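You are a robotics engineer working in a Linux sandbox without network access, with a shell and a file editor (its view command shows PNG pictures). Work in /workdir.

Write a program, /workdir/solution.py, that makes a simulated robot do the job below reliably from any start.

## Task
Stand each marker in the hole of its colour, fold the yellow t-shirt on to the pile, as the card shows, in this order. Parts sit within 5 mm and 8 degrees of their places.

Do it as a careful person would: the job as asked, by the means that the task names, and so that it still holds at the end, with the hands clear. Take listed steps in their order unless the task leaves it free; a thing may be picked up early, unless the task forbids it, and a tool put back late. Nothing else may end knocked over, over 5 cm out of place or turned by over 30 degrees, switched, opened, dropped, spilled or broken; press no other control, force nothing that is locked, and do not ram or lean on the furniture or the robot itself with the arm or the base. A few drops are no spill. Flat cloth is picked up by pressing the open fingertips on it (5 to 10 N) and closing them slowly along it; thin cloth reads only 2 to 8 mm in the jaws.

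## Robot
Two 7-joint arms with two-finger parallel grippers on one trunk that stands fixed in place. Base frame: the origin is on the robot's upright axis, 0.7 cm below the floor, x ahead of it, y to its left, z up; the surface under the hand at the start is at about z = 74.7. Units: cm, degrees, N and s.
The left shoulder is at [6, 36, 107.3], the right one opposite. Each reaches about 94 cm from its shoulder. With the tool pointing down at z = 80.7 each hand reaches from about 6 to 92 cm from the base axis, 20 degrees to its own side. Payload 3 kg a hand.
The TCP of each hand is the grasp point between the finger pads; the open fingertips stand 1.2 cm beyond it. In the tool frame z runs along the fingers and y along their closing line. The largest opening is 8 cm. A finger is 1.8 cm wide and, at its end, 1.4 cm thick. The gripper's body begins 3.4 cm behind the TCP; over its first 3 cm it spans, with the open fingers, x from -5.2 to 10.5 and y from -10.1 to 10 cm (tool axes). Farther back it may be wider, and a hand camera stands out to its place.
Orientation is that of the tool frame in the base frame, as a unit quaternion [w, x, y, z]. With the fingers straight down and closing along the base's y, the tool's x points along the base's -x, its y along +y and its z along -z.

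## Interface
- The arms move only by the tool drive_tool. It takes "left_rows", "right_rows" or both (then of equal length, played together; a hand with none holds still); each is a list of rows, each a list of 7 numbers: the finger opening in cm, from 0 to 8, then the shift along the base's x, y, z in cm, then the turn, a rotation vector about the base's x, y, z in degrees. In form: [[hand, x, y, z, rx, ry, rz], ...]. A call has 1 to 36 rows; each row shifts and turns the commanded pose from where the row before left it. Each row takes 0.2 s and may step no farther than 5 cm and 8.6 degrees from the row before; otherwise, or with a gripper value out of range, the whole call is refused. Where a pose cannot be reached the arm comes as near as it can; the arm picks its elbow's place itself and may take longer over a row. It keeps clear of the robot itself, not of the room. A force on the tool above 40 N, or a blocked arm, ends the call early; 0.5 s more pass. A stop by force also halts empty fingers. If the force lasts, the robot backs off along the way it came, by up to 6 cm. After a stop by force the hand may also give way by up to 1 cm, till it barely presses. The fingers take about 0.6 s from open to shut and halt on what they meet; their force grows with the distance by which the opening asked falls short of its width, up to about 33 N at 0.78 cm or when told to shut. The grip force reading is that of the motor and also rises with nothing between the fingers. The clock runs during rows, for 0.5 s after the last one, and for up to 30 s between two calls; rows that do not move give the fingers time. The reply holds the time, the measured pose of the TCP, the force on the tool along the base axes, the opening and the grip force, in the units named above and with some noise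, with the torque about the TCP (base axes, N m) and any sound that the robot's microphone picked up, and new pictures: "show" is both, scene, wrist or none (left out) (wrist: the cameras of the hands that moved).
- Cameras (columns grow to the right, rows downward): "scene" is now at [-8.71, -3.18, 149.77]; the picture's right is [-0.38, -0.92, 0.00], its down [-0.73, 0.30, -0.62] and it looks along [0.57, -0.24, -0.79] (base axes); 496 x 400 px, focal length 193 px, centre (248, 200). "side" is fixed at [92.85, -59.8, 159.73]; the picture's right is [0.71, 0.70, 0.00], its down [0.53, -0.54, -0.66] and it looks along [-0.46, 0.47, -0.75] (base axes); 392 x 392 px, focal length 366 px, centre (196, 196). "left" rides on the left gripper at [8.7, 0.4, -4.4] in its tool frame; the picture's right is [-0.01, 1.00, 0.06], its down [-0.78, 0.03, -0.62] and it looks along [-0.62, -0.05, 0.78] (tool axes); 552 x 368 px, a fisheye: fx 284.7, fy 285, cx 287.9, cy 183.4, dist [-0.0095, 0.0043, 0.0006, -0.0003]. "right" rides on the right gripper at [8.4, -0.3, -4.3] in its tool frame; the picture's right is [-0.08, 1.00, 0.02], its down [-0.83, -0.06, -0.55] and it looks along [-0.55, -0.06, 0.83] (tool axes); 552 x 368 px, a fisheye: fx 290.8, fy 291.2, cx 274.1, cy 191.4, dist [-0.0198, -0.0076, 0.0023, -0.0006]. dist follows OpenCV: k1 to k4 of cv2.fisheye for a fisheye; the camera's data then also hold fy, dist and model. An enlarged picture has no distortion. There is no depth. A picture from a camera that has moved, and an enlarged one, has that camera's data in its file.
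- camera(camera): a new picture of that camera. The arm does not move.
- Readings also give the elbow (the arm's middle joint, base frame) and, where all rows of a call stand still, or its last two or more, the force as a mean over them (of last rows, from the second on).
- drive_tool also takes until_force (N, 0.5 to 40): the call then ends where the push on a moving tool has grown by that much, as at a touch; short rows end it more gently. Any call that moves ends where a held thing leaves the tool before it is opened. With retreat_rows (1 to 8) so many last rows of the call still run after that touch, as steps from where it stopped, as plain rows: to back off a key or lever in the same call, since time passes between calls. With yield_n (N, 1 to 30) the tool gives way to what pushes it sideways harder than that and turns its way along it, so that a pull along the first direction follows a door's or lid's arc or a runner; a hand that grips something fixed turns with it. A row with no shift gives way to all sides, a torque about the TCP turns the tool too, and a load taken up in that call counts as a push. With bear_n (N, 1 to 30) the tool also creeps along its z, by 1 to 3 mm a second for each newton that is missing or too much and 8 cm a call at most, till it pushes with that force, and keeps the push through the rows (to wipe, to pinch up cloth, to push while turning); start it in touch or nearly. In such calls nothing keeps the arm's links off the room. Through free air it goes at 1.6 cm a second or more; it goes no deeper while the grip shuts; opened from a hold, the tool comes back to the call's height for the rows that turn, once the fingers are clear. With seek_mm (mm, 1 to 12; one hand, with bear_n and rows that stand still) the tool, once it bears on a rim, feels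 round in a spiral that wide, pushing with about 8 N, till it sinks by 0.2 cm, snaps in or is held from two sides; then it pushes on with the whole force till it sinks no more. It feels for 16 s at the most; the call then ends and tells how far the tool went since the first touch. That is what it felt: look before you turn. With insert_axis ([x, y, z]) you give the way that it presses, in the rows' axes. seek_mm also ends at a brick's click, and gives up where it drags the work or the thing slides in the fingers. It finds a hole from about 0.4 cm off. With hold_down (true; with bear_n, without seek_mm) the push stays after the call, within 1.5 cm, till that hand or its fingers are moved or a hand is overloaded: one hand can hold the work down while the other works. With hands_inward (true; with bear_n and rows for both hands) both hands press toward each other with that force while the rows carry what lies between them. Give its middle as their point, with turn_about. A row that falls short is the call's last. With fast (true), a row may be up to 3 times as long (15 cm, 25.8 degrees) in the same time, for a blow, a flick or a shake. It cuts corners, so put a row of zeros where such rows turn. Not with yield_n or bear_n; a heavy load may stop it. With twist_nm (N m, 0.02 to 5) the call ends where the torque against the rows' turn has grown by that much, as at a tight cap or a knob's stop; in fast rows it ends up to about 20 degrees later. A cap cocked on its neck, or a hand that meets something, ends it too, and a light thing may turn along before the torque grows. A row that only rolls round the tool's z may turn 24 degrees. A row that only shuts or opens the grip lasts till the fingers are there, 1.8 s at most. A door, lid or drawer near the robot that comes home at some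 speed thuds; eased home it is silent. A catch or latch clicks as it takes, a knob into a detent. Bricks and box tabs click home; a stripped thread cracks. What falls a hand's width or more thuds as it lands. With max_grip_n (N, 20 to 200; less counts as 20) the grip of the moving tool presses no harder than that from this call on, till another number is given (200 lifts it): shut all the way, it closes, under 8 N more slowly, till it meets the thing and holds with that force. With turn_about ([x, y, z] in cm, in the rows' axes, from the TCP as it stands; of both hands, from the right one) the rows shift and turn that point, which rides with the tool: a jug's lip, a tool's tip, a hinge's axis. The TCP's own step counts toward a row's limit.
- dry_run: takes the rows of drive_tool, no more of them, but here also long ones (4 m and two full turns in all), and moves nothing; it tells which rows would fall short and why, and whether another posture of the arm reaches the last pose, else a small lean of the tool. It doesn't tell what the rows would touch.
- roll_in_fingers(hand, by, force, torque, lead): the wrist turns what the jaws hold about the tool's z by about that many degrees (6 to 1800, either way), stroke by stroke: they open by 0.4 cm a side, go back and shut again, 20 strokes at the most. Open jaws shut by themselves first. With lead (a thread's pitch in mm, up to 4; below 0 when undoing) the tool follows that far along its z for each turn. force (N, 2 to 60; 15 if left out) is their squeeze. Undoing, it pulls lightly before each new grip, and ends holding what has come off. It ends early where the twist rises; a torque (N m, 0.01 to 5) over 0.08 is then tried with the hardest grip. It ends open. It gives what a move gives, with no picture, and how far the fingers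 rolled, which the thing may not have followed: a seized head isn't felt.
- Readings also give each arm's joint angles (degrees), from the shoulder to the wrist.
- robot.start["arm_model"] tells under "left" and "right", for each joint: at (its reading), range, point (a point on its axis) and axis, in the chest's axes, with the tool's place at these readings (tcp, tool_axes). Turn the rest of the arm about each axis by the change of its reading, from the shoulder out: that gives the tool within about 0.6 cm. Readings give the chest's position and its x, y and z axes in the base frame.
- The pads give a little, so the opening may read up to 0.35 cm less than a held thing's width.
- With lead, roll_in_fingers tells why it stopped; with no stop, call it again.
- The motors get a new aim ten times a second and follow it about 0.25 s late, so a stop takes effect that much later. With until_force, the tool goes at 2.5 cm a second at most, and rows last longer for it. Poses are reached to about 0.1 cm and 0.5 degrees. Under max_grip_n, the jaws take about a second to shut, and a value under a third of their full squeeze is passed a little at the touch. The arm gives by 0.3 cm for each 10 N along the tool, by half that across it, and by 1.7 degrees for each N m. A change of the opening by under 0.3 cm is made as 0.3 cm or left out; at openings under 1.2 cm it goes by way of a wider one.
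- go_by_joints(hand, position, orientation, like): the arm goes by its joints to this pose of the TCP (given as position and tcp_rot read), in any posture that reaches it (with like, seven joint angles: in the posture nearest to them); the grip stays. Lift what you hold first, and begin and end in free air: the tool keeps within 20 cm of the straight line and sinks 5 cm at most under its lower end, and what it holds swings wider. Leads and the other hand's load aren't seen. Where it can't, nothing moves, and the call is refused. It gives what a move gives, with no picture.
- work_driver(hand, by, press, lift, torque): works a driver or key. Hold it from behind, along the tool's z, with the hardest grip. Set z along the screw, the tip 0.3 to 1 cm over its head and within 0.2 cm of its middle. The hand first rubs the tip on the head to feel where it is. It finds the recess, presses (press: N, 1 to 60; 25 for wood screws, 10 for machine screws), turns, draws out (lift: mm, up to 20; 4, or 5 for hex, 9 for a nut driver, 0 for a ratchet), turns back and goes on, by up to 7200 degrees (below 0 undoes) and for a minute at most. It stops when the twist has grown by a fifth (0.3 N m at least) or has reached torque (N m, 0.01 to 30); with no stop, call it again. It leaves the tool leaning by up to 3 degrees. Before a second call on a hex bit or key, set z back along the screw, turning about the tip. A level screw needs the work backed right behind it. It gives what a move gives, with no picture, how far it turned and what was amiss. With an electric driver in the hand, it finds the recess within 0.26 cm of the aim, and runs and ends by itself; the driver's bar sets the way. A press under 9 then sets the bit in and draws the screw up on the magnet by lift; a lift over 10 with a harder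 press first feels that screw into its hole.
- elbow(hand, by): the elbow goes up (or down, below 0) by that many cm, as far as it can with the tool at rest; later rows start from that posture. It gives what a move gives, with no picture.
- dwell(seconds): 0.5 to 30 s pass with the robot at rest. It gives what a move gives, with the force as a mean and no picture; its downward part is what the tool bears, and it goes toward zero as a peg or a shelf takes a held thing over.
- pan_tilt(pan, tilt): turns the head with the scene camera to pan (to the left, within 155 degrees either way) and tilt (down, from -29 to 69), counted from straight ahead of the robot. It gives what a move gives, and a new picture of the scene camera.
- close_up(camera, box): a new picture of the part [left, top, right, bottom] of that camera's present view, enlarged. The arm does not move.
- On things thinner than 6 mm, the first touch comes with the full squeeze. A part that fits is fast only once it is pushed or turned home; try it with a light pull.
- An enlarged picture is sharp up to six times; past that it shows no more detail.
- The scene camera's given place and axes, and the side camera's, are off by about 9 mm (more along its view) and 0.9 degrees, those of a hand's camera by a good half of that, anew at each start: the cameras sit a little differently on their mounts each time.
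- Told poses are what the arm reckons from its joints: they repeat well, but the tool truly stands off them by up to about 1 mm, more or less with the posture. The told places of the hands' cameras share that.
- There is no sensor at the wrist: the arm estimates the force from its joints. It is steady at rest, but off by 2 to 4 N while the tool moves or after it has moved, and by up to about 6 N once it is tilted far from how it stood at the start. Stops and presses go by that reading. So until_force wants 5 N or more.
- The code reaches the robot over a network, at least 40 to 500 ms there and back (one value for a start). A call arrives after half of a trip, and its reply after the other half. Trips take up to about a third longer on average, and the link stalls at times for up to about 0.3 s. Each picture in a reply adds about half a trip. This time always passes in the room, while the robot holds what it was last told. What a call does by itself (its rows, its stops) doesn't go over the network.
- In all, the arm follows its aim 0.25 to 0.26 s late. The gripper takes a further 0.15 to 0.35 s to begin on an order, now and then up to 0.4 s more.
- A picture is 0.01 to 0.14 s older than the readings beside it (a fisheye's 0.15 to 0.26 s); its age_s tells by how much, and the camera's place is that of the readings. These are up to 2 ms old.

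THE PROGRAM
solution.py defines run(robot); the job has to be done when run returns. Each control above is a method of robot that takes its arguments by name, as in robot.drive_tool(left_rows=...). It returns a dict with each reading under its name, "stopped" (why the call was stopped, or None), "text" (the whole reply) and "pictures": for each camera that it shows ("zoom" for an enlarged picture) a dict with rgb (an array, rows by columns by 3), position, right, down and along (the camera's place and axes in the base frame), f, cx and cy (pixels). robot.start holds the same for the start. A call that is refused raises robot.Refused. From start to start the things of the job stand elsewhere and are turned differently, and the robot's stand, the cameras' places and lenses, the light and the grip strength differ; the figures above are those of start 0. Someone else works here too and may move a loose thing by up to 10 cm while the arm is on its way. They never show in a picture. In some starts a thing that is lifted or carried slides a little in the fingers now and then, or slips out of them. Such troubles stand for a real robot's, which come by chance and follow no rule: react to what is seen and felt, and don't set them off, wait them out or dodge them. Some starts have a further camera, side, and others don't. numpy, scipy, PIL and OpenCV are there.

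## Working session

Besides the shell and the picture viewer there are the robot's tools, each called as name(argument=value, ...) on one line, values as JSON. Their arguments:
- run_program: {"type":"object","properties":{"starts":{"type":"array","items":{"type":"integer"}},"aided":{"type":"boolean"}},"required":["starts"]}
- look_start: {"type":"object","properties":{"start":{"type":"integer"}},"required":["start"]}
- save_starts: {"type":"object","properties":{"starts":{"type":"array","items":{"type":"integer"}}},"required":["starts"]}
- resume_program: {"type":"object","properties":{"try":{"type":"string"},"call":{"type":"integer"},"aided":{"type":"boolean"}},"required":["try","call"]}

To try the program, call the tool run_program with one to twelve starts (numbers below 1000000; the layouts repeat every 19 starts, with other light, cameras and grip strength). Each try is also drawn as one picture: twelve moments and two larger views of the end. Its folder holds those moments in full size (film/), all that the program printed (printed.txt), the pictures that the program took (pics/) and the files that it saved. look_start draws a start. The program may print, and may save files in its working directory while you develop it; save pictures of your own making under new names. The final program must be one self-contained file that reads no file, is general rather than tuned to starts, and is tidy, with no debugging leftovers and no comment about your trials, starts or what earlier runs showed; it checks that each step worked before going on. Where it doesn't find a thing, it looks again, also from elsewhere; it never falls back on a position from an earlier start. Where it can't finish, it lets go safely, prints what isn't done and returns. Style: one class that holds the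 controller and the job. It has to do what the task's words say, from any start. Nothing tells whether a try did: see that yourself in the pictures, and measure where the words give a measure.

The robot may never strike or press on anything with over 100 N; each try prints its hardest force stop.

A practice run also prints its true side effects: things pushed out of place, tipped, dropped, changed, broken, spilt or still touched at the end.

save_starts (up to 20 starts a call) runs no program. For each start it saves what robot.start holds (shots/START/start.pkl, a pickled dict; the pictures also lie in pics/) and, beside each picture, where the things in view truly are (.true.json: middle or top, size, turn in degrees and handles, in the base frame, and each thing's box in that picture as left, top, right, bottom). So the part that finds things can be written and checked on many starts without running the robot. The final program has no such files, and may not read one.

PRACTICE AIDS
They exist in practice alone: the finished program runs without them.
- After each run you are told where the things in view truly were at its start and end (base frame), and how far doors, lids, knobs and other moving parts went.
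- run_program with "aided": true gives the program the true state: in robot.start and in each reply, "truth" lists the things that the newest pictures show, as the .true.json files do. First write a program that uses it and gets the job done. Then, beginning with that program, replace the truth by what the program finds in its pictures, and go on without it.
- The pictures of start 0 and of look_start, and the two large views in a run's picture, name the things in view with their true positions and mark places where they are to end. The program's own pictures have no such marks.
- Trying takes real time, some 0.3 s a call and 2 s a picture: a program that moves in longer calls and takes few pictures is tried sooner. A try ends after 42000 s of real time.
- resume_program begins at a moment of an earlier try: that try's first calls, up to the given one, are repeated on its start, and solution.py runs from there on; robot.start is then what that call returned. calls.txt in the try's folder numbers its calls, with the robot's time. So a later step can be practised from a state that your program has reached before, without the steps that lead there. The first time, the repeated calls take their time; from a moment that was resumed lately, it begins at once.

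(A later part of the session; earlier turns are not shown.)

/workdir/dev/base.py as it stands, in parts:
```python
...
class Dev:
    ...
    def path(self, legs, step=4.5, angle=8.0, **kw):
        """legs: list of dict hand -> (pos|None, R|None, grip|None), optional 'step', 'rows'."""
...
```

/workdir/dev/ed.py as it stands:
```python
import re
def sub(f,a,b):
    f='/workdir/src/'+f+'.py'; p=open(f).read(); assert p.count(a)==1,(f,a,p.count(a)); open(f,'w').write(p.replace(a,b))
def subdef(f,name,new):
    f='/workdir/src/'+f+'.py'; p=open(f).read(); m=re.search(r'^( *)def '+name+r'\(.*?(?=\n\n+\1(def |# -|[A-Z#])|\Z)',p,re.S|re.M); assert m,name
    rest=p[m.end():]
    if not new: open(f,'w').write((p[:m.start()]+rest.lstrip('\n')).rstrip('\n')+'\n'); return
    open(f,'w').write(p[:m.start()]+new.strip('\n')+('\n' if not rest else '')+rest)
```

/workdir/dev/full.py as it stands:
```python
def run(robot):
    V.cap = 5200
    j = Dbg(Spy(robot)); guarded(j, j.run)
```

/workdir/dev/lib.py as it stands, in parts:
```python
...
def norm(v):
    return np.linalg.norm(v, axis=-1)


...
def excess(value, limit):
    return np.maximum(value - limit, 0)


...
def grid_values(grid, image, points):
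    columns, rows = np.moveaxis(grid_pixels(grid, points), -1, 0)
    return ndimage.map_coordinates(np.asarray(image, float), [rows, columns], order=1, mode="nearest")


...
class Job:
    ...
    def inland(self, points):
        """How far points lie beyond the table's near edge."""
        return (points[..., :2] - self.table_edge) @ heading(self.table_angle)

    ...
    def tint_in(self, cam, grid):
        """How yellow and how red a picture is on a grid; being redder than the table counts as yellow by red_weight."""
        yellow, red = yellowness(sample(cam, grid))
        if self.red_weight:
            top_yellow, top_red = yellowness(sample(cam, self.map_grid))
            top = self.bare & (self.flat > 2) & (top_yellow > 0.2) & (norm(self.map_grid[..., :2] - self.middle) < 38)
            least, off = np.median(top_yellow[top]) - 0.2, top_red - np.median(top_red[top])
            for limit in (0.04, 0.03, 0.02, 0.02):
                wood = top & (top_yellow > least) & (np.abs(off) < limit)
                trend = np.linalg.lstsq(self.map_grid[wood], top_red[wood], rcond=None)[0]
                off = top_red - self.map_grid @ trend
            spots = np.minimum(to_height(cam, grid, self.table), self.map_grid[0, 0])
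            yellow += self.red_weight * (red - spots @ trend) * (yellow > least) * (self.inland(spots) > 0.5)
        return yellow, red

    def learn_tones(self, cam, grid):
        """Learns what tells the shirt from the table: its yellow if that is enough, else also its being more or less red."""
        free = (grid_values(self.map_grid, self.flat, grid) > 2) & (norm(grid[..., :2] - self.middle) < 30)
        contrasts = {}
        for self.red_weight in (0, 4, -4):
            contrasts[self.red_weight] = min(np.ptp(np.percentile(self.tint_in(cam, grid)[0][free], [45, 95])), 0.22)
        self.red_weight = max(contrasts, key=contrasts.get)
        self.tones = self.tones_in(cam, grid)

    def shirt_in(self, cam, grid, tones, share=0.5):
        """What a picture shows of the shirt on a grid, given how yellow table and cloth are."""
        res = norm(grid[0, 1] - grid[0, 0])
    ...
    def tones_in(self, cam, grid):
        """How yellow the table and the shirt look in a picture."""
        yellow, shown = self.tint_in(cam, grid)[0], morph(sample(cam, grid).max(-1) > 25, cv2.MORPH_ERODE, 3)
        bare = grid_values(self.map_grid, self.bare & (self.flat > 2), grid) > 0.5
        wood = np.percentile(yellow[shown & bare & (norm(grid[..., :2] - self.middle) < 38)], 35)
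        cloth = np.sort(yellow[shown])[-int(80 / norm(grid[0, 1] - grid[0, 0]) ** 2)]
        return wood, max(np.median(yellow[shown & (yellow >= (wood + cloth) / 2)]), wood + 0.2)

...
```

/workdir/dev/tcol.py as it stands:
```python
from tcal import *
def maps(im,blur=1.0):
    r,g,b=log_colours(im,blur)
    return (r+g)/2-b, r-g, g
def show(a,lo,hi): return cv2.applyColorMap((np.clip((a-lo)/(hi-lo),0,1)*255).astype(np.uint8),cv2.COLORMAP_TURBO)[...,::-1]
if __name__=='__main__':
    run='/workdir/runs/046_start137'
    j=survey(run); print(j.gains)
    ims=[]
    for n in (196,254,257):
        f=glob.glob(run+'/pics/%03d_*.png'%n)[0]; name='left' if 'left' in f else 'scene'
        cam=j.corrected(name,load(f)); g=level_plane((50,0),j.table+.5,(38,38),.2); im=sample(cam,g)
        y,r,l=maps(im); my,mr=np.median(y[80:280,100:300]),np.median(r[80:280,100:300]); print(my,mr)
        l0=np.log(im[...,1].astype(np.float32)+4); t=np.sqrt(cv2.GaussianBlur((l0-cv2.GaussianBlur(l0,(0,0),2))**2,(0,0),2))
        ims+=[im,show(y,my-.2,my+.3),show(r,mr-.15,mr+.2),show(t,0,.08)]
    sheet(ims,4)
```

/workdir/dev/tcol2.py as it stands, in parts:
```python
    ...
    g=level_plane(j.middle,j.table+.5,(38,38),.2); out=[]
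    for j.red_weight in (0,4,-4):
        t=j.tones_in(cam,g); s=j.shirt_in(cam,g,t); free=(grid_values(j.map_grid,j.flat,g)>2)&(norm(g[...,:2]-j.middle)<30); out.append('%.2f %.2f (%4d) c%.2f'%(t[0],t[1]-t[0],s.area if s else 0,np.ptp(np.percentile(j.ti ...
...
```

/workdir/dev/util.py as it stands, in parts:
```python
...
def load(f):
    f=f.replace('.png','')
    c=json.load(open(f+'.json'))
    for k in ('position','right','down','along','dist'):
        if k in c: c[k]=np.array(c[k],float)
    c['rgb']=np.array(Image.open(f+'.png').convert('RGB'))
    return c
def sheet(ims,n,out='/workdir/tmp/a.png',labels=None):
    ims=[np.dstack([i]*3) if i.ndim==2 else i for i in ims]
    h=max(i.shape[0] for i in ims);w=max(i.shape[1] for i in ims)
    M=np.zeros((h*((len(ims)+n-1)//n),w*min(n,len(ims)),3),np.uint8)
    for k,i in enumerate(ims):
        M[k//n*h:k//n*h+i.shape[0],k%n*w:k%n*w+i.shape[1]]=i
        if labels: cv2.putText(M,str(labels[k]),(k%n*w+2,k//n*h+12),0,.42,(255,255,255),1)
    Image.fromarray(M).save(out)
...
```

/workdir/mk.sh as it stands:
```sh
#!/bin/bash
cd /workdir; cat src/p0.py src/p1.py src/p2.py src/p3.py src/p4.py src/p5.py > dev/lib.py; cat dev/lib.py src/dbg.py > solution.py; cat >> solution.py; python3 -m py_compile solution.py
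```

View /workdir/tmp/b.png

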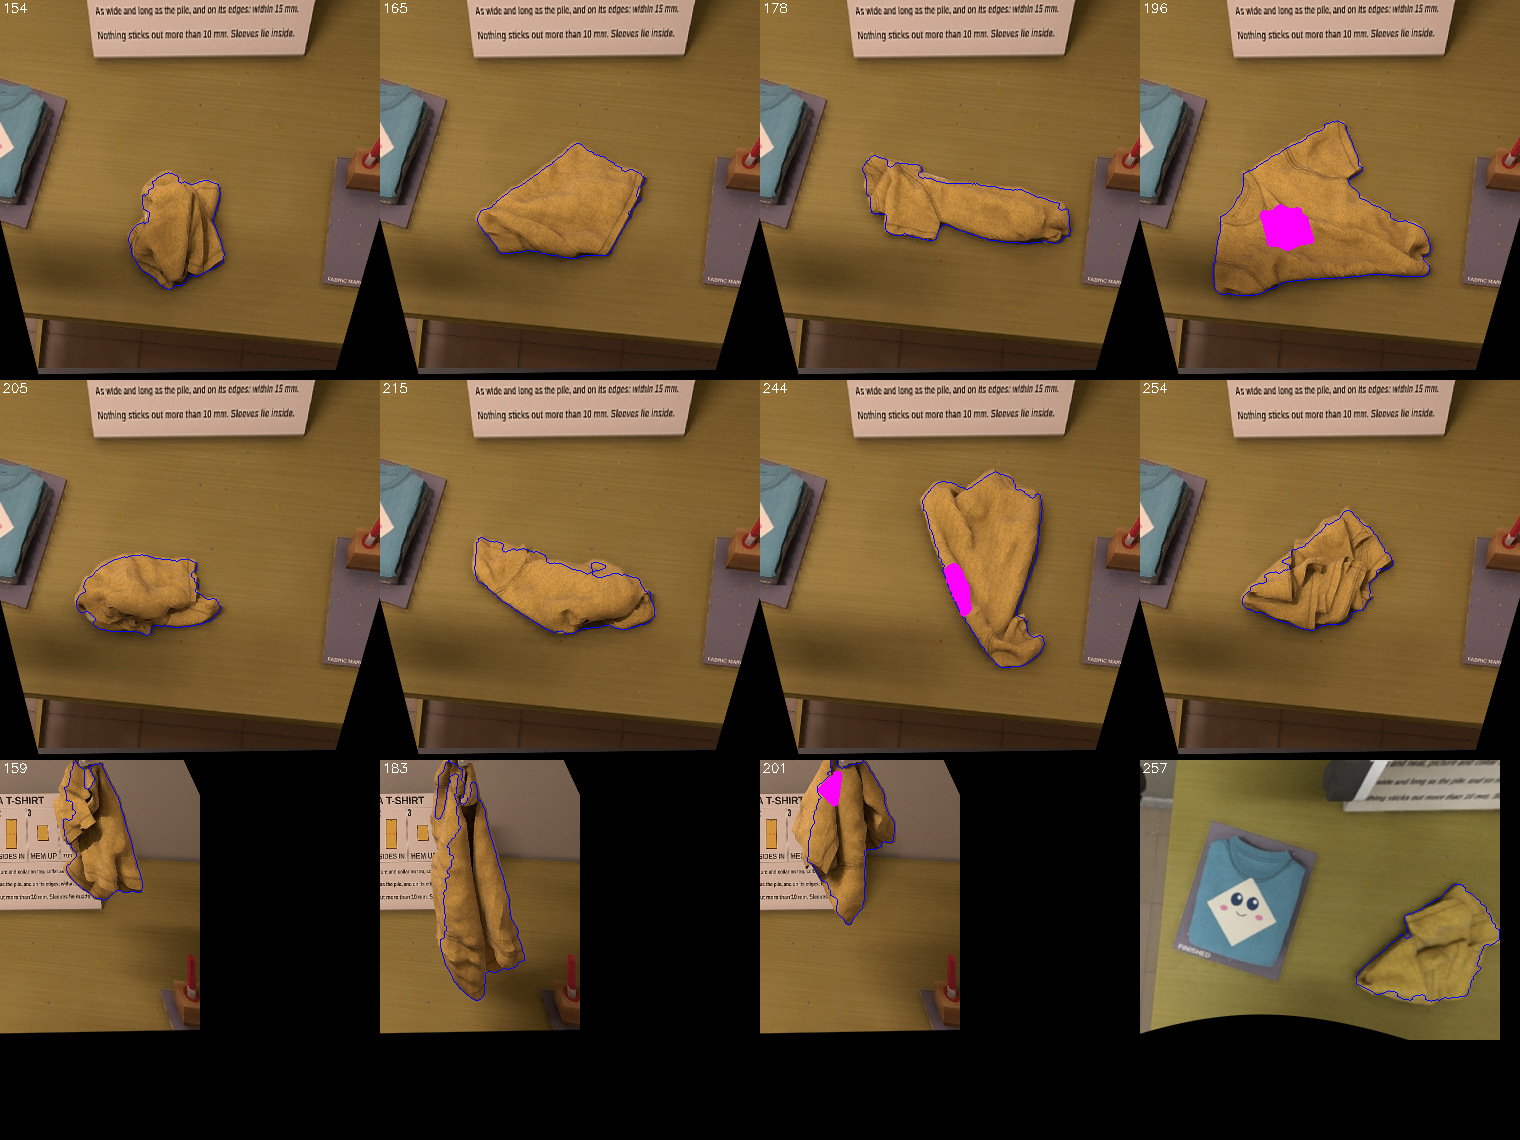

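View /workdir/tmp/a.png

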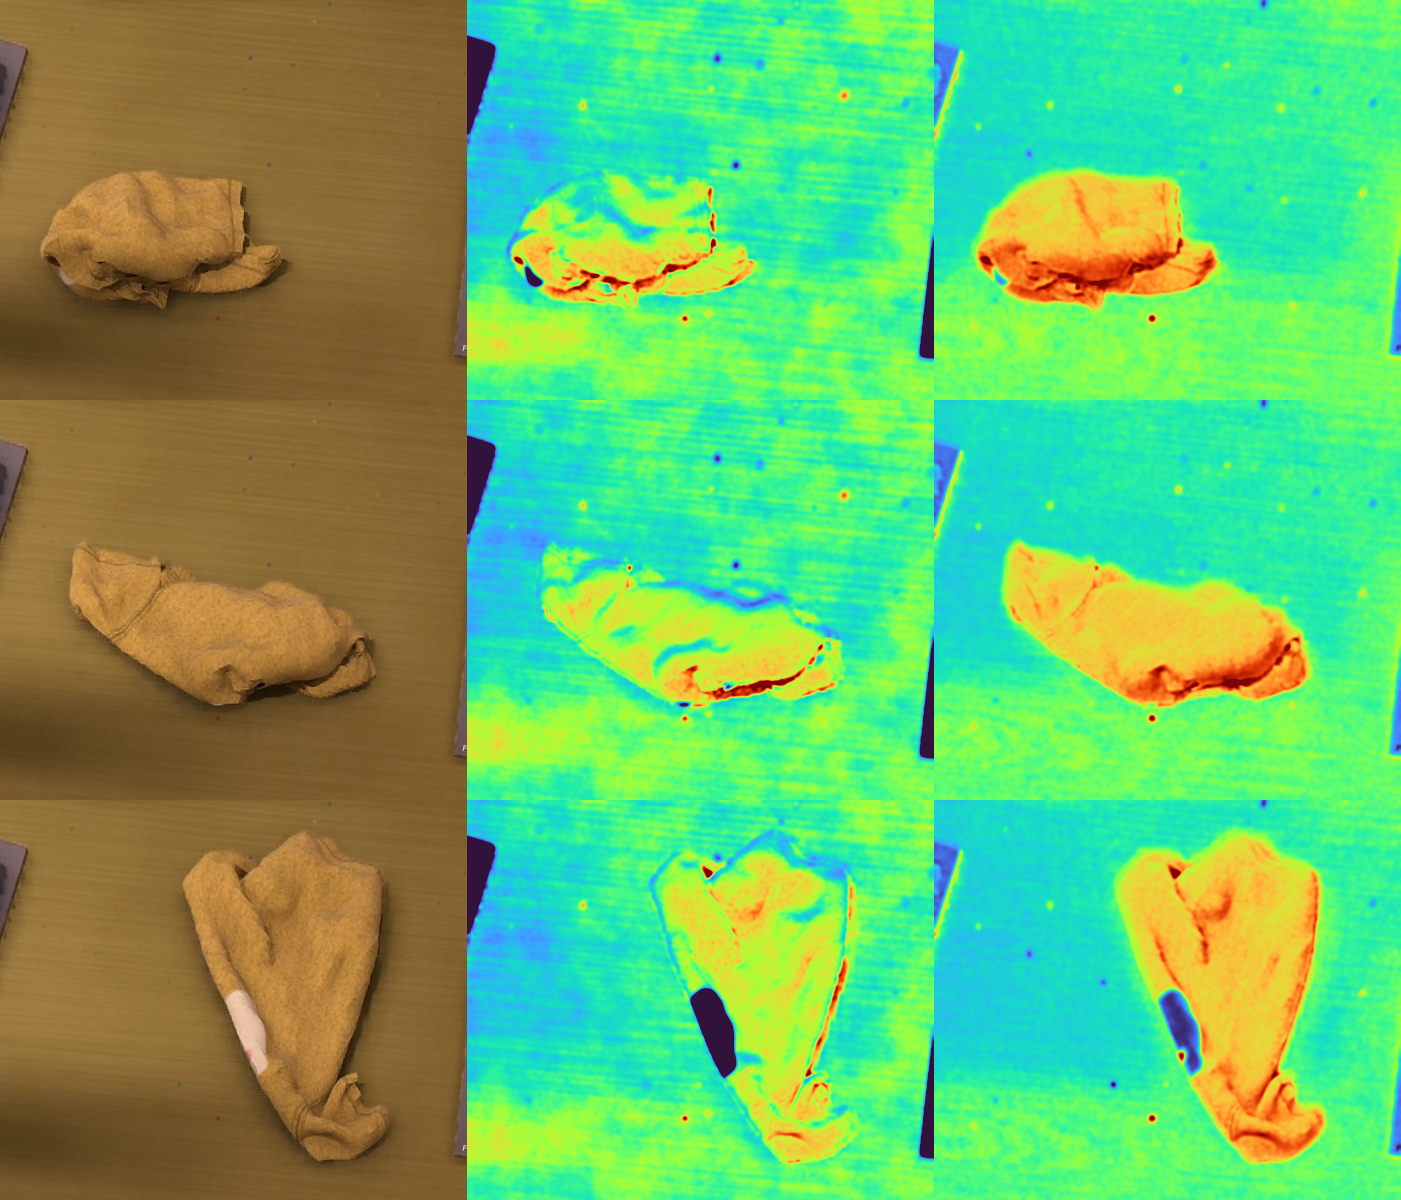

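```bash
cd /workdir/dev && cat > /tmp/e.py <<'EOF'
from ed import *
sub('p4','''            yellow += self.red_weight * (red - spots @ trend) * (yellow > least) * (self.inland(spots) > 0.5)
''','''            yellow += excess(self.red_weight * (red - spots @ trend), 0) * (yellow > least) * (self.inland(spots) > 0.5)
''')
sub('p4','np.median(top_yellow[top]) - 0.2,','np.median(top_yellow[top]) - 0.25,')
subdef('p4','learn_tones','''
    def learn_tones(self, cam, grid):
        """Learns what tells the shirt from the table: its yellow if that is enough, else also its being more or less red."""
        free = (grid_values(self.map_grid, self.flat, grid) > 2) & (norm(grid[..., :2] - self.middle) < 30)
        contrasts = {}
        for weight, noise in ((0, 0), (8, 0.1), (-8, 0.1)):
            self.red_weight = weight
            contrasts[weight] = np.ptp(np.percentile(self.tint_in(cam, grid)[0][free], [45, 95])) - noise
        self.red_weight = 0 if contrasts[0] > 0.22 else max(contrasts, key=contrasts.get)
        self.tones = self.tones_in(cam, grid)
''')
EOF
PYTHONPATH=. python3 /tmp/e.py; cd ..; ./mk.sh < dev/full.py; cd dev; python3 tcol3.py 8; cp ../tmp/a.png ../tmp/b.png; cd ..; python3 - <<'EOF'
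import sys; sys.path.insert(0,'dev')
from util import *
ims=[];L=[]
for r in sorted(glob.glob('runs/046_start*')):
    if not os.path.isdir(r): continue
    fs=sorted(glob.glob(r+'/pics/*_left.png'),key=lambda f:int(os.path.basename(f).split('_')[0]))
    ims.append(cv2.resize(load(fs[-1])['rgb'][0:300,120:440],None,fx=1.2,fy=1.2)); L.append(r[-3:])
sheet(ims,4,labels=L)
EOF
```

```text
(np.float32(0.80632544), np.float32(1.6167309)) 8.0 [51.8   -3.907]
(np.float32(0.756058), np.float32(1.4095142))
```

View /workdir/tmp/b.png

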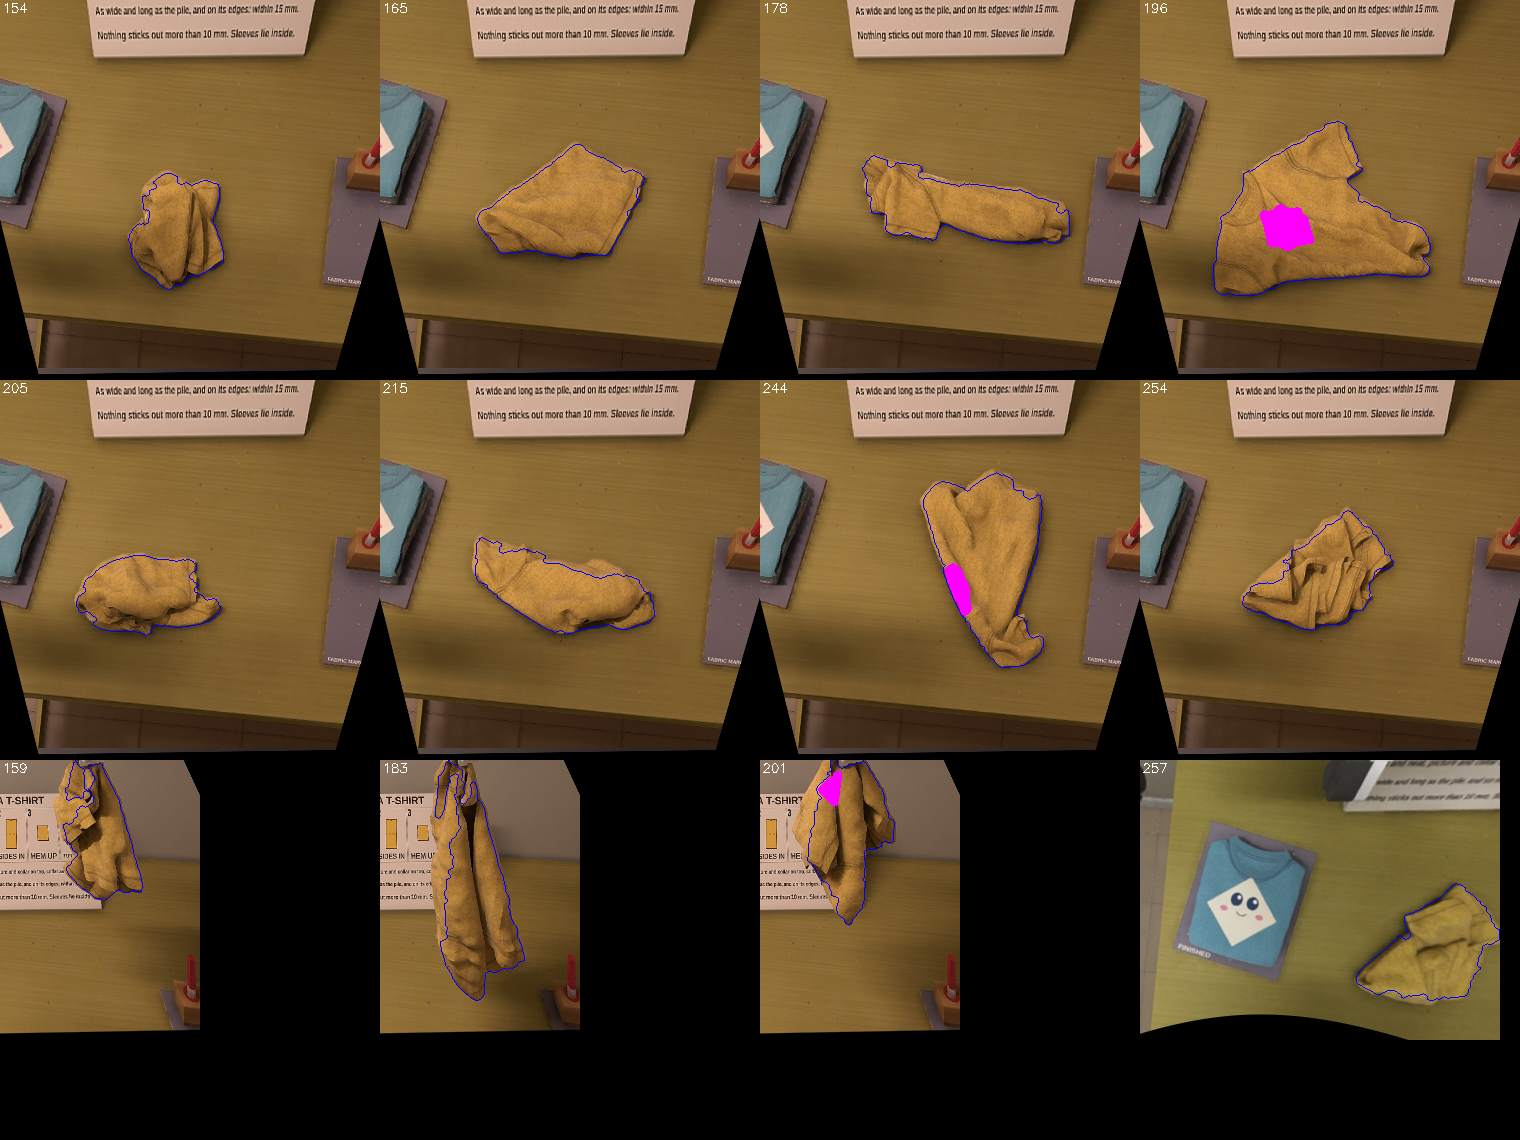

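View /workdir/tmp/a.png

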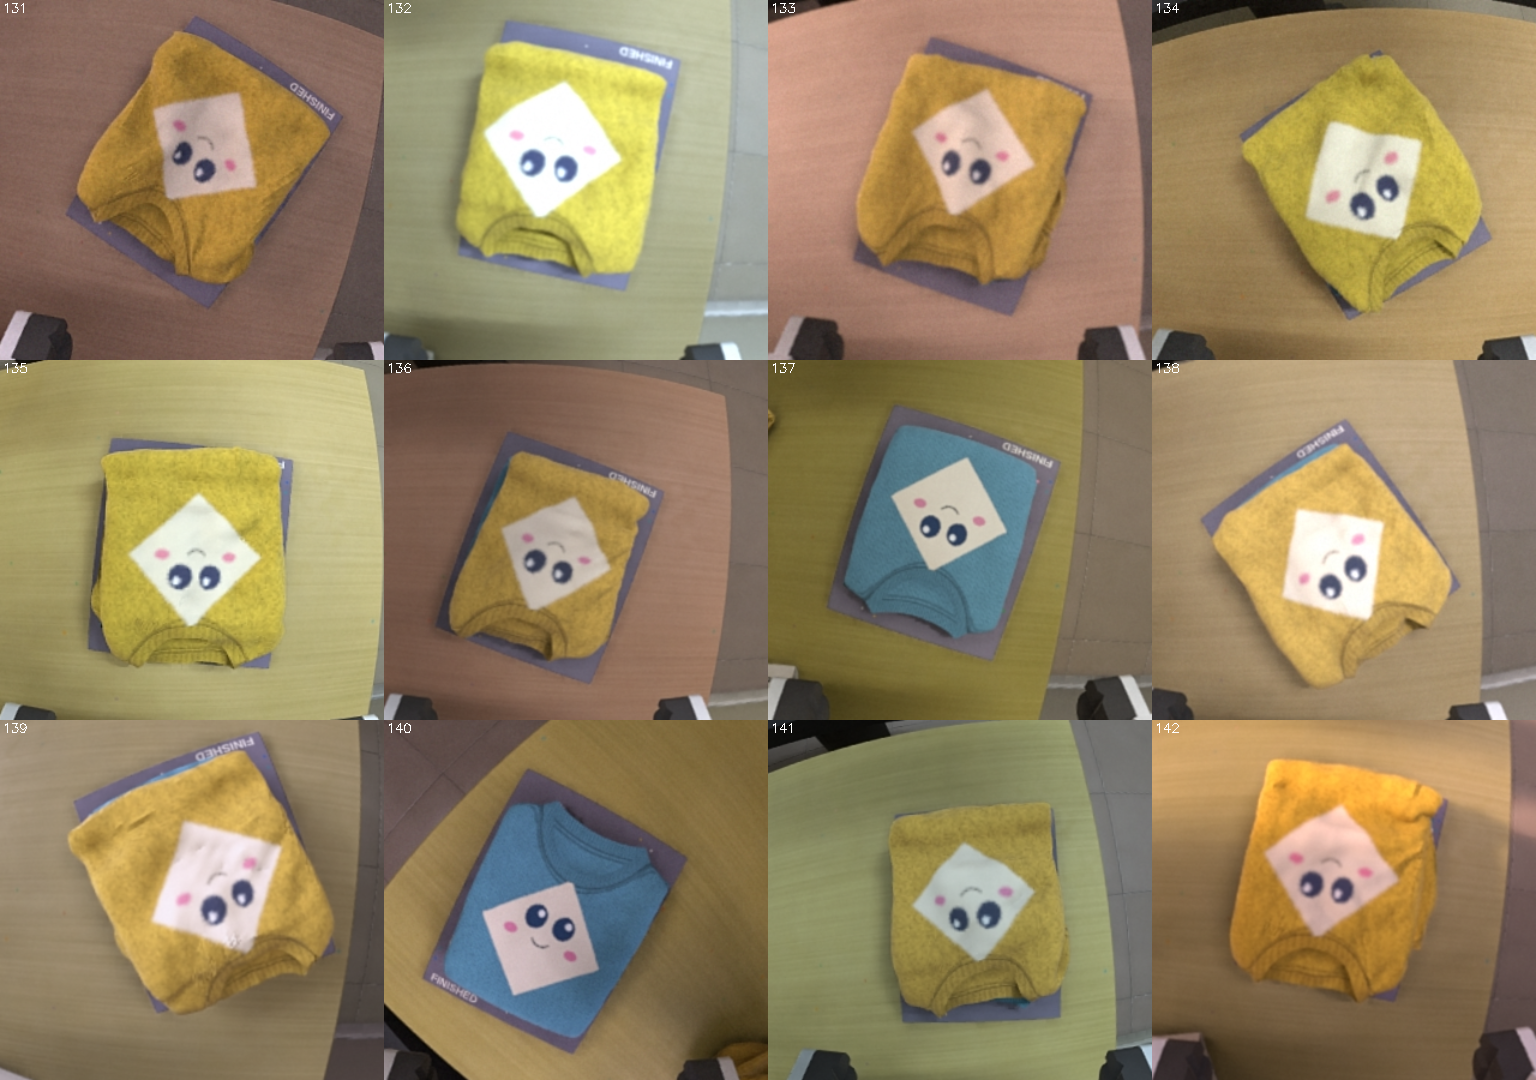

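```bash
cd /workdir/dev && cat > /tmp/e.py <<'EOF'
from ed import *
sub('p4','excess(self.red_weight * (red - spots @ trend), 0)','np.clip(self.red_weight * (red - spots @ trend), 0, 0.5)')
EOF
PYTHONPATH=. python3 /tmp/e.py; cd ..; ./mk.sh < dev/full.py; cd dev; python3 tcol3.py 8; sed -i 's/(0,4,-4)/(0,8,-8)/' tcol2.py; python3 tcol2.py ../runs/046_start13[4-8]
```

```text
(np.float32(0.80632544), np.float32(1.3955927)) 8.0 [51.8   -3.907]
(np.float32(0.756058), np.float32(1.3396428))
046_start134 0 0.48 0.38 ( 270) c0.38 | 0.49 0.41 ( 302) c0.38 | 0.49 0.72 ( 291) c0.76
046_start135 0 0.34 0.41 ( 346) c0.43 | 0.35 0.87 ( 361) c0.90 | 0.37 0.39 ( 343) c0.40
046_start136 0 0.36 0.39 ( 358) c0.42 | 0.36 0.42 ( 355) c0.42 | 0.37 0.79 ( 348) c0.82
046_start137 8 0.80 0.20 ( 184) c0.12 | 0.81 0.59 ( 328) c0.60 | 0.82 0.20 (  96) c0.09
046_start138 0 0.41 0.47 ( 293) c0.48 | 0.41 0.91 ( 334) c0.96 | 0.43 0.45 ( 292) c0.46
```

run_program(starts=[137,140,501,502,567,500,510,511,506,509,514,529], aided=true)

```text
start 137: the program ran to its end; ended at 1116 s after 349 calls; force stops 0; side effects: none; picture: runs/047_start137/film.png
truly, at the start (base frame, cm): fabric marker middle [40.5, -39.8, 75.3], turned 140.0 degrees; fabric marker middle [45.9, -40.7, 75.3], turned -45.0 degrees; fabric marker middle [35.7, -38.4, 75.3], turned -23.0 degrees; yellow t-shirt middle [42.4, -0.4, 76.9], its own corners (two of the hem, then the upper outer ends) [[33.9, -0.6, 74.9], [39.2, -4.7, 74.1], [51.3, -8.7, 74.1], [35.7, 1.5, 74.1]], the middle of its top edge [48.1, -0.7, 74.7], 20% lying open; marker board middle [44.9, -40.6, 74.3], turned -96.0 degrees; marker stand middle [53.6, -41.6, 76.6], turned -96.0 degrees
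truly, at the end (base frame, cm): fabric marker middle [54.0, -37.4, 80.8], turned -22.0 degrees; fabric marker middle [53.5, -41.6, 80.8], turned -82.0 degrees; fabric marker middle [53.1, -45.8, 80.8], turned -22.0 degrees; yellow t-shirt middle [45.4, -3.4, 74.5], its own corners (two of the hem, then the upper outer ends) [[44.0, 22.0, 75.3], [66.6, 8.5, 75.3], [59.2, -23.9, 74.6], [30.2, -4.4, 74.1]], the middle of its top edge [35.7, -20.4, 75.0], 88% lying open
EXC Cap()

start 140: the program ran to its end; ended at 871 s after 308 calls; force stops 0; side effects: none; picture: runs/047_start140/film.png
truly, at the start (base frame, cm): fabric marker middle [49.2, -30.8, 75.8], turned -165.0 degrees; fabric marker middle [54.1, -30.8, 75.8], turned 19.0 degrees; fabric marker middle [44.1, -32.2, 75.8], turned 23.0 degrees; yellow t-shirt middle [48.2, 5.6, 77.3], its own corners (two of the hem, then the upper outer ends) [[51.8, 7.5, 74.6], [44.4, 8.2, 74.6], [37.7, 5.0, 74.6], [50.6, -2.3, 74.6]], the middle of its top edge [39.8, 2.6, 75.6], 22% lying open; marker board middle [52.7, -31.7, 74.8], turned -84.0 degrees; marker stand middle [61.9, -30.6, 77.3], turned -84.0 degrees
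truly, at the end (base frame, cm): fabric marker middle [61.4, -26.0, 82.1], turned -9.0 degrees; fabric marker middle [62.0, -30.7, 82.1], turned -9.0 degrees; fabric marker middle [62.5, -35.4, 82.1], turned -9.0 degrees; yellow t-shirt middle [42.5, 43.1, 80.3], its own corners (two of the hem, then the upper outer ends) [[47.9, 51.1, 79.2], [50.0, 44.3, 79.4], [50.5, 40.7, 81.1], [38.6, 49.0, 80.7]], the middle of its top edge [52.7, 48.5, 78.7], 27% lying open; folded t-shirt middle [42.6, 42.7, 77.9]
Done.

start 501: the program ran to its end; ended at 1009 s after 324 calls; force stops 7, the hardest at 54 N; side effects: none; picture: runs/047_start501/film.png
truly, at the start (base frame, cm): fabric marker middle [49.2, -30.8, 75.8], turned -165.0 degrees; fabric marker middle [54.1, -30.8, 75.8], turned 18.0 degrees; fabric marker middle [44.1, -32.2, 75.8], turned 23.0 degrees; yellow t-shirt middle [48.2, 5.5, 77.3], its own corners (two of the hem, then the upper outer ends) [[51.8, 7.4, 74.6], [44.4, 8.1, 74.6], [37.7, 5.0, 74.6], [50.6, -2.4, 74.6]], the middle of its top edge [39.8, 2.6, 75.6], 22% lying open; marker board middle [52.7, -31.7, 74.8], turned -84.0 degrees; marker stand middle [61.9, -30.7, 77.3], turned -84.0 degrees; folding card middle [90.1, 5.4, 87.7], turned -84.0 degrees
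truly, at the end (base frame, cm): fabric marker middle [61.5, -26.0, 82.1], turned -41.0 degrees; fabric marker middle [62.1, -30.7, 82.1], turned -9.0 degrees; fabric marker middle [62.5, -35.4, 82.1], turned -10.0 degrees; yellow t-shirt middle [47.2, 4.4, 76.2], its own corners (two of the hem, then the upper outer ends) [[55.9, 24.0, 76.2], [45.8, 15.3, 74.8], [50.3, -4.1, 78.8], [43.0, 11.5, 74.6]], the middle of its top edge [43.4, -11.7, 74.6], 38% lying open
EXC Cap()

start 502: the program ran to its end; ended at 619 s after 230 calls; force stops 0; side effects: none; picture: runs/047_start502/film.png
truly, at the start (base frame, cm): fabric marker middle [50.5, -44.1, 76.1], turned -179.0 degrees; fabric marker middle [55.4, -44.7, 76.1], turned 20.0 degrees; fabric marker middle [43.8, -46.3, 76.1], turned 21.0 degrees; yellow t-shirt middle [45.2, -5.7, 78.0], its own corners (two of the hem, then the upper outer ends) [[50.2, -1.9, 75.0], [46.0, -4.6, 75.0], [36.0, -10.5, 74.9], [54.4, -7.8, 74.9]], the middle of its top edge [43.7, -14.0, 75.1], 21% lying open; marker board middle [53.6, -43.7, 75.1], turned -78.0 degrees; marker stand middle [62.9, -41.7, 77.6], turned -78.0 degrees; folded t-shirt middle [50.9, 30.7, 78.4]; folded t-shirt middle [51.2, 31.0, 76.4]
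truly, at the end (base frame, cm): fabric marker middle [62.1, -37.2, 82.4], turned -3.0 degrees; fabric marker middle [63.1, -41.7, 82.4], turned -13.0 degrees; fabric marker middle [64.0, -46.4, 82.4], turned -28.0 degrees; yellow t-shirt middle [49.1, 31.9, 80.8], its own corners (two of the hem, then the upper outer ends) [[56.9, 36.6, 79.8], [55.9, 27.4, 80.9], [50.6, 33.7, 79.8], [52.1, 29.7, 81.1]], the middle of its top edge [61.9, 32.8, 79.6], 28% lying open
Done.

start 567: the program ran to its end; ended at 679 s after 240 calls; force stops 0; side effects: none; picture: runs/047_start567/film.png
truly, at the start (base frame, cm): fabric marker middle [50.7, -14.0, 75.5], turned 173.0 degrees; fabric marker middle [54.9, -13.1, 75.5], turned -15.0 degrees; fabric marker middle [45.8, -12.6, 75.5], turned -28.0 degrees; yellow t-shirt middle [45.5, 23.6, 77.2], its own corners (two of the hem, then the upper outer ends) [[56.4, 24.9, 74.4], [49.1, 25.4, 74.3], [46.4, 18.3, 74.3], [42.8, 15.2, 74.3]], the middle of its top edge [37.3, 20.4, 74.3], 23% lying open; marker stand middle [63.5, -13.5, 76.9], turned -92.0 degrees; marker board middle [54.4, -13.2, 74.5], turned -92.0 degrees; folding card middle [92.9, 23.0, 87.5], turned -85.0 degrees; tea towel middle [70.1, -54.5, 75.9], its own corners [[58.6, -58.9, 74.3], [67.3, -53.9, 74.3], [78.1, -60.5, 74.3], [67.2, -44.2, 74.3]], 24% lying open
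truly, at the end (base frame, cm): fabric marker middle [63.8, -9.0, 81.4], turned -17.0 degrees; fabric marker middle [63.7, -13.4, 81.4], turned -16.0 degrees; fabric marker middle [63.5, -17.9, 81.4], turned -58.0 degrees; yellow t-shirt middle [58.3, 59.3, 80.0], its own corners (two of the hem, then the upper outer ends) [[68.1, 58.1, 80.8], [64.6, 49.9, 79.1], [61.5, 57.1, 79.3], [62.1, 54.6, 80.9]], the middle of its top edge [67.0, 52.7, 79.0], 27% lying open
Done.

start 500: the program ran to its end; ended at 1174 s after 429 calls; force stops 0; side effects: none; picture: runs/047_start500/film.png
truly, at the start (base frame, cm): fabric marker middle [48.9, -24.5, 75.6], turned 7.0 degrees; fabric marker middle [55.2, -24.5, 75.6], turned -24.0 degrees; fabric marker middle [43.5, -22.9, 75.6], turned -7.0 degrees; yellow t-shirt middle [54.6, 16.4, 77.5], its own corners (two of the hem, then the upper outer ends) [[46.7, 16.6, 74.5], [54.0, 16.9, 74.4], [58.7, 6.2, 74.4], [49.8, 24.5, 74.4]], the middle of its top edge [62.8, 13.5, 74.8], 20% lying open; marker board middle [53.0, -23.6, 74.6], turned -95.0 degrees; marker stand middle [61.8, -24.5, 76.9], turned -95.0 degrees; folding card middle [96.0, 2.5, 87.6], turned -105.0 degrees
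truly, at the end (base frame, cm): fabric marker middle [62.3, -20.1, 81.4], turned -21.0 degrees; fabric marker middle [61.7, -24.4, 81.4], turned -21.0 degrees; fabric marker middle [61.4, -28.8, 81.4], turned -20.0 degrees; yellow t-shirt middle [46.6, 10.6, 75.0], its own corners (two of the hem, then the upper outer ends) [[45.3, 38.0, 74.5], [58.0, 12.6, 74.5], [32.9, -11.0, 75.0], [65.6, 17.8, 74.4]], the middle of its top edge [51.3, -3.8, 74.5], 55% lying open
EXC Cap()

start 510: the program ran to its end; ended at 716 s after 243 calls; force stops 0; side effects: none; picture: runs/047_start510/film.png
truly, at the start (base frame, cm): fabric marker middle [50.7, -14.0, 75.5], turned 173.0 degrees; fabric marker middle [54.9, -13.1, 75.5], turned -15.0 degrees; fabric marker middle [45.8, -12.6, 75.5], turned -28.0 degrees; yellow t-shirt middle [45.5, 23.6, 77.2], its own corners (two of the hem, then the upper outer ends) [[56.4, 24.9, 74.4], [49.1, 25.4, 74.3], [46.4, 18.3, 74.3], [42.8, 15.2, 74.3]], the middle of its top edge [37.3, 20.4, 74.3], 23% lying open; marker stand middle [63.5, -13.5, 76.9], turned -92.0 degrees; marker board middle [54.4, -13.2, 74.5], turned -92.0 degrees; folded t-shirt middle [57.7, 58.9, 77.7]
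truly, at the end (base frame, cm): fabric marker middle [63.6, -9.0, 81.4], turned -16.0 degrees; fabric marker middle [63.5, -13.5, 81.4], turned -17.0 degrees; fabric marker middle [63.4, -17.9, 81.4], turned -16.0 degrees; yellow t-shirt middle [56.9, 58.5, 80.2], its own corners (two of the hem, then the upper outer ends) [[68.0, 58.5, 79.9], [60.9, 49.1, 80.2], [63.6, 56.5, 79.4], [59.0, 53.4, 80.9]], the middle of its top edge [66.4, 53.5, 79.0], 27% lying open
Done.

start 511: the program ran to its end; ended at 741 s after 252 calls; force stops 0; side effects: none; picture: runs/047_start511/film.png
truly, at the start (base frame, cm): fabric marker middle [48.6, -16.5, 74.6], turned -164.0 degrees; fabric marker middle [53.7, -14.5, 74.6], turned 14.0 degrees; fabric marker middle [43.9, -14.2, 74.6], turned 5.0 degrees; yellow t-shirt middle [53.7, 24.0, 76.4], its own corners (two of the hem, then the upper outer ends) [[61.6, 23.6, 73.4], [54.4, 23.5, 73.4], [49.9, 34.3, 73.4], [58.3, 15.7, 73.4]], the middle of its top edge [45.6, 27.1, 73.8], 20% lying open; marker board middle [52.4, -15.6, 73.6], turned -95.0 degrees; marker stand middle [61.5, -16.3, 76.0], turned -95.0 degrees; folded t-shirt middle [57.2, 57.6, 76.8]; folded t-shirt middle [57.6, 57.7, 74.8]; shirt board middle [57.1, 58.0, 73.6], turned -114.0 degrees
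truly, at the end (base frame, cm): fabric marker middle [62.0, -11.8, 80.7], turned -19.0 degrees; fabric marker middle [61.6, -16.4, 80.7], turned -19.0 degrees; fabric marker middle [61.3, -20.9, 80.7], turned -19.0 degrees; yellow t-shirt middle [57.9, 57.1, 79.4], its own corners (two of the hem, then the upper outer ends) [[66.5, 56.7, 78.6], [63.3, 48.6, 78.5], [62.0, 59.6, 79.5], [63.5, 54.0, 79.9]], the middle of its top edge [67.6, 51.1, 78.0], 27% lying open
Done.

start 506: the program ran to its end; ended at 732 s after 249 calls; force stops 0; side effects: none; picture: runs/047_start506/film.png
truly, at the start (base frame, cm): fabric marker middle [51.1, -47.6, 75.1], turned -178.0 degrees; fabric marker middle [55.5, -46.5, 75.1], turned -176.0 degrees; fabric marker middle [47.4, -50.3, 75.1], turned 177.0 degrees; yellow t-shirt middle [44.9, -10.2, 77.4], its own corners (two of the hem, then the upper outer ends) [[37.8, -13.0, 74.0], [44.4, -14.9, 74.0], [54.9, -10.4, 74.1], [34.9, -10.0, 73.9]], the middle of its top edge [42.0, -11.2, 74.1], 18% lying open; marker board middle [55.4, -46.9, 74.1], turned -69.0 degrees; marker stand middle [64.2, -43.6, 76.6], turned -69.0 degrees; folded t-shirt middle [58.4, 20.8, 77.4]; folded t-shirt middle [58.6, 21.2, 75.4]; shirt board middle [58.1, 21.1, 74.1], turned -78.0 degrees
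truly, at the end (base frame, cm): fabric marker middle [62.4, -39.2, 81.5], turned -4.0 degrees; fabric marker middle [64.2, -43.6, 81.5], turned -20.0 degrees; fabric marker middle [65.9, -48.1, 81.5], turned -34.0 degrees; yellow t-shirt middle [58.5, 19.5, 79.7], its own corners (two of the hem, then the upper outer ends) [[64.6, 29.0, 78.5], [66.4, 14.4, 78.5], [62.4, 16.0, 79.6], [63.3, 20.8, 80.9]], the middle of its top edge [70.3, 20.4, 78.6], 28% lying open
Done.

start 509: the program ran to its end; ended at 945 s after 303 calls; force stops 1, the hardest at 40 N; side effects: none; picture: runs/047_start509/film.png
truly, at the start (base frame, cm): fabric marker middle [49.3, -47.5, 74.3], turned -12.0 degrees; fabric marker middle [54.5, -46.0, 74.3], turned -14.0 degrees; fabric marker middle [44.0, -48.2, 74.3], turned 10.0 degrees; yellow t-shirt middle [54.1, -8.5, 75.7], its own corners (two of the hem, then the upper outer ends) [[59.4, -5.2, 73.2], [53.0, -5.2, 73.2], [43.9, -5.7, 74.9], [57.6, -14.5, 73.2]], the middle of its top edge [43.6, -3.1, 73.9], 19% lying open; marker board middle [53.9, -47.5, 73.4], turned -83.0 degrees; marker stand middle [63.1, -46.3, 75.6], turned -83.0 degrees; folded t-shirt middle [56.5, 18.6, 76.6]; folded t-shirt middle [56.8, 18.9, 74.6]; shirt board middle [56.2, 18.9, 73.4], turned -87.0 degrees
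truly, at the end (base frame, cm): fabric marker middle [62.6, -42.3, 79.9], turned -13.0 degrees; fabric marker middle [63.1, -46.4, 79.9], turned -23.0 degrees; fabric marker middle [63.6, -50.6, 79.9], turned -33.0 degrees; yellow t-shirt middle [45.6, -12.6, 74.0], its own corners (two of the hem, then the upper outer ends) [[52.2, -33.9, 73.3], [36.7, -35.2, 75.9], [51.1, -4.6, 74.4], [65.4, -4.8, 73.9]], the middle of its top edge [43.9, 5.8, 73.8], 61% lying open
EXC Cap()

start 514: the program ran to its end; ended at 716 s after 255 calls; force stops 0; side effects: none; picture: runs/047_start514/film.png
truly, at the start (base frame, cm): fabric marker middle [43.0, -49.9, 75.1], turned 23.0 degrees; fabric marker middle [47.5, -49.5, 75.1], turned 10.0 degrees; fabric marker middle [37.3, -51.4, 75.1], turned 26.0 degrees; yellow t-shirt middle [49.2, -9.8, 76.8], its own corners (two of the hem, then the upper outer ends) [[42.9, -15.3, 73.9], [47.8, -16.2, 74.6], [52.6, -17.2, 73.8], [41.6, -9.6, 73.8]], the middle of its top edge [54.4, -10.2, 73.9], 18% lying open; marker board middle [47.2, -50.6, 74.0], turned -84.0 degrees; marker stand middle [56.5, -49.7, 76.6], turned -84.0 degrees; folded t-shirt middle [46.8, 17.9, 77.3]; folding card middle [87.4, -11.8, 87.0], turned -93.0 degrees; folded t-shirt middle [46.9, 18.3, 75.3]; shirt board middle [46.5, 18.1, 74.0], turned -61.0 degrees
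truly, at the end (base frame, cm): fabric marker middle [56.1, -45.0, 81.4], turned -8.0 degrees; fabric marker middle [56.4, -49.7, 81.4], turned -8.0 degrees; fabric marker middle [57.0, -54.4, 81.4], turned -9.0 degrees; yellow t-shirt middle [45.5, 15.6, 79.6], its own corners (two of the hem, then the upper outer ends) [[50.8, 23.1, 80.0], [55.5, 15.2, 79.2], [47.5, 19.1, 79.3], [49.8, 15.3, 79.8]], the middle of its top edge [55.5, 21.7, 78.6], 28% lying open
Done.

start 529: the program ran to its end; ended at 680 s after 245 calls; force stops 0; side effects: none; picture: runs/047_start529/film.png
truly, at the start (base frame, cm): fabric marker middle [50.7, -14.0, 75.5], turned 173.0 degrees; fabric marker middle [54.9, -13.1, 75.5], turned -15.0 degrees; fabric marker middle [45.8, -12.6, 75.5], turned -28.0 degrees; yellow t-shirt middle [45.5, 23.6, 77.2], its own corners (two of the hem, then the upper outer ends) [[56.4, 24.9, 74.4], [49.1, 25.4, 74.3], [46.4, 18.3, 74.3], [42.8, 15.2, 74.3]], the middle of its top edge [37.3, 20.4, 74.3], 23% lying open; marker stand middle [63.5, -13.5, 76.9], turned -92.0 degrees; marker board middle [54.4, -13.2, 74.5], turned -92.0 degrees; folded t-shirt middle [57.7, 58.9, 77.7]; folded t-shirt middle [58.1, 59.1, 75.7]; folding card middle [92.9, 23.0, 87.5], turned -85.0 degrees; shirt board middle [57.7, 59.3, 74.5], turned -116.0 degrees
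truly, at the end (base frame, cm): fabric marker middle [63.8, -9.0, 81.4], turned -17.0 degrees; fabric marker middle [63.7, -13.5, 81.4], turned -17.0 degrees; fabric marker middle [63.6, -17.9, 81.4], turned -17.0 degrees; yellow t-shirt middle [55.4, 59.3, 80.2], its own corners (two of the hem, then the upper outer ends) [[66.1, 59.4, 79.5], [62.6, 54.4, 79.6], [60.9, 59.5, 81.2], [56.8, 64.4, 80.6]], the middle of its top edge [64.6, 56.4, 79.0], 26% lying open
Done.
```

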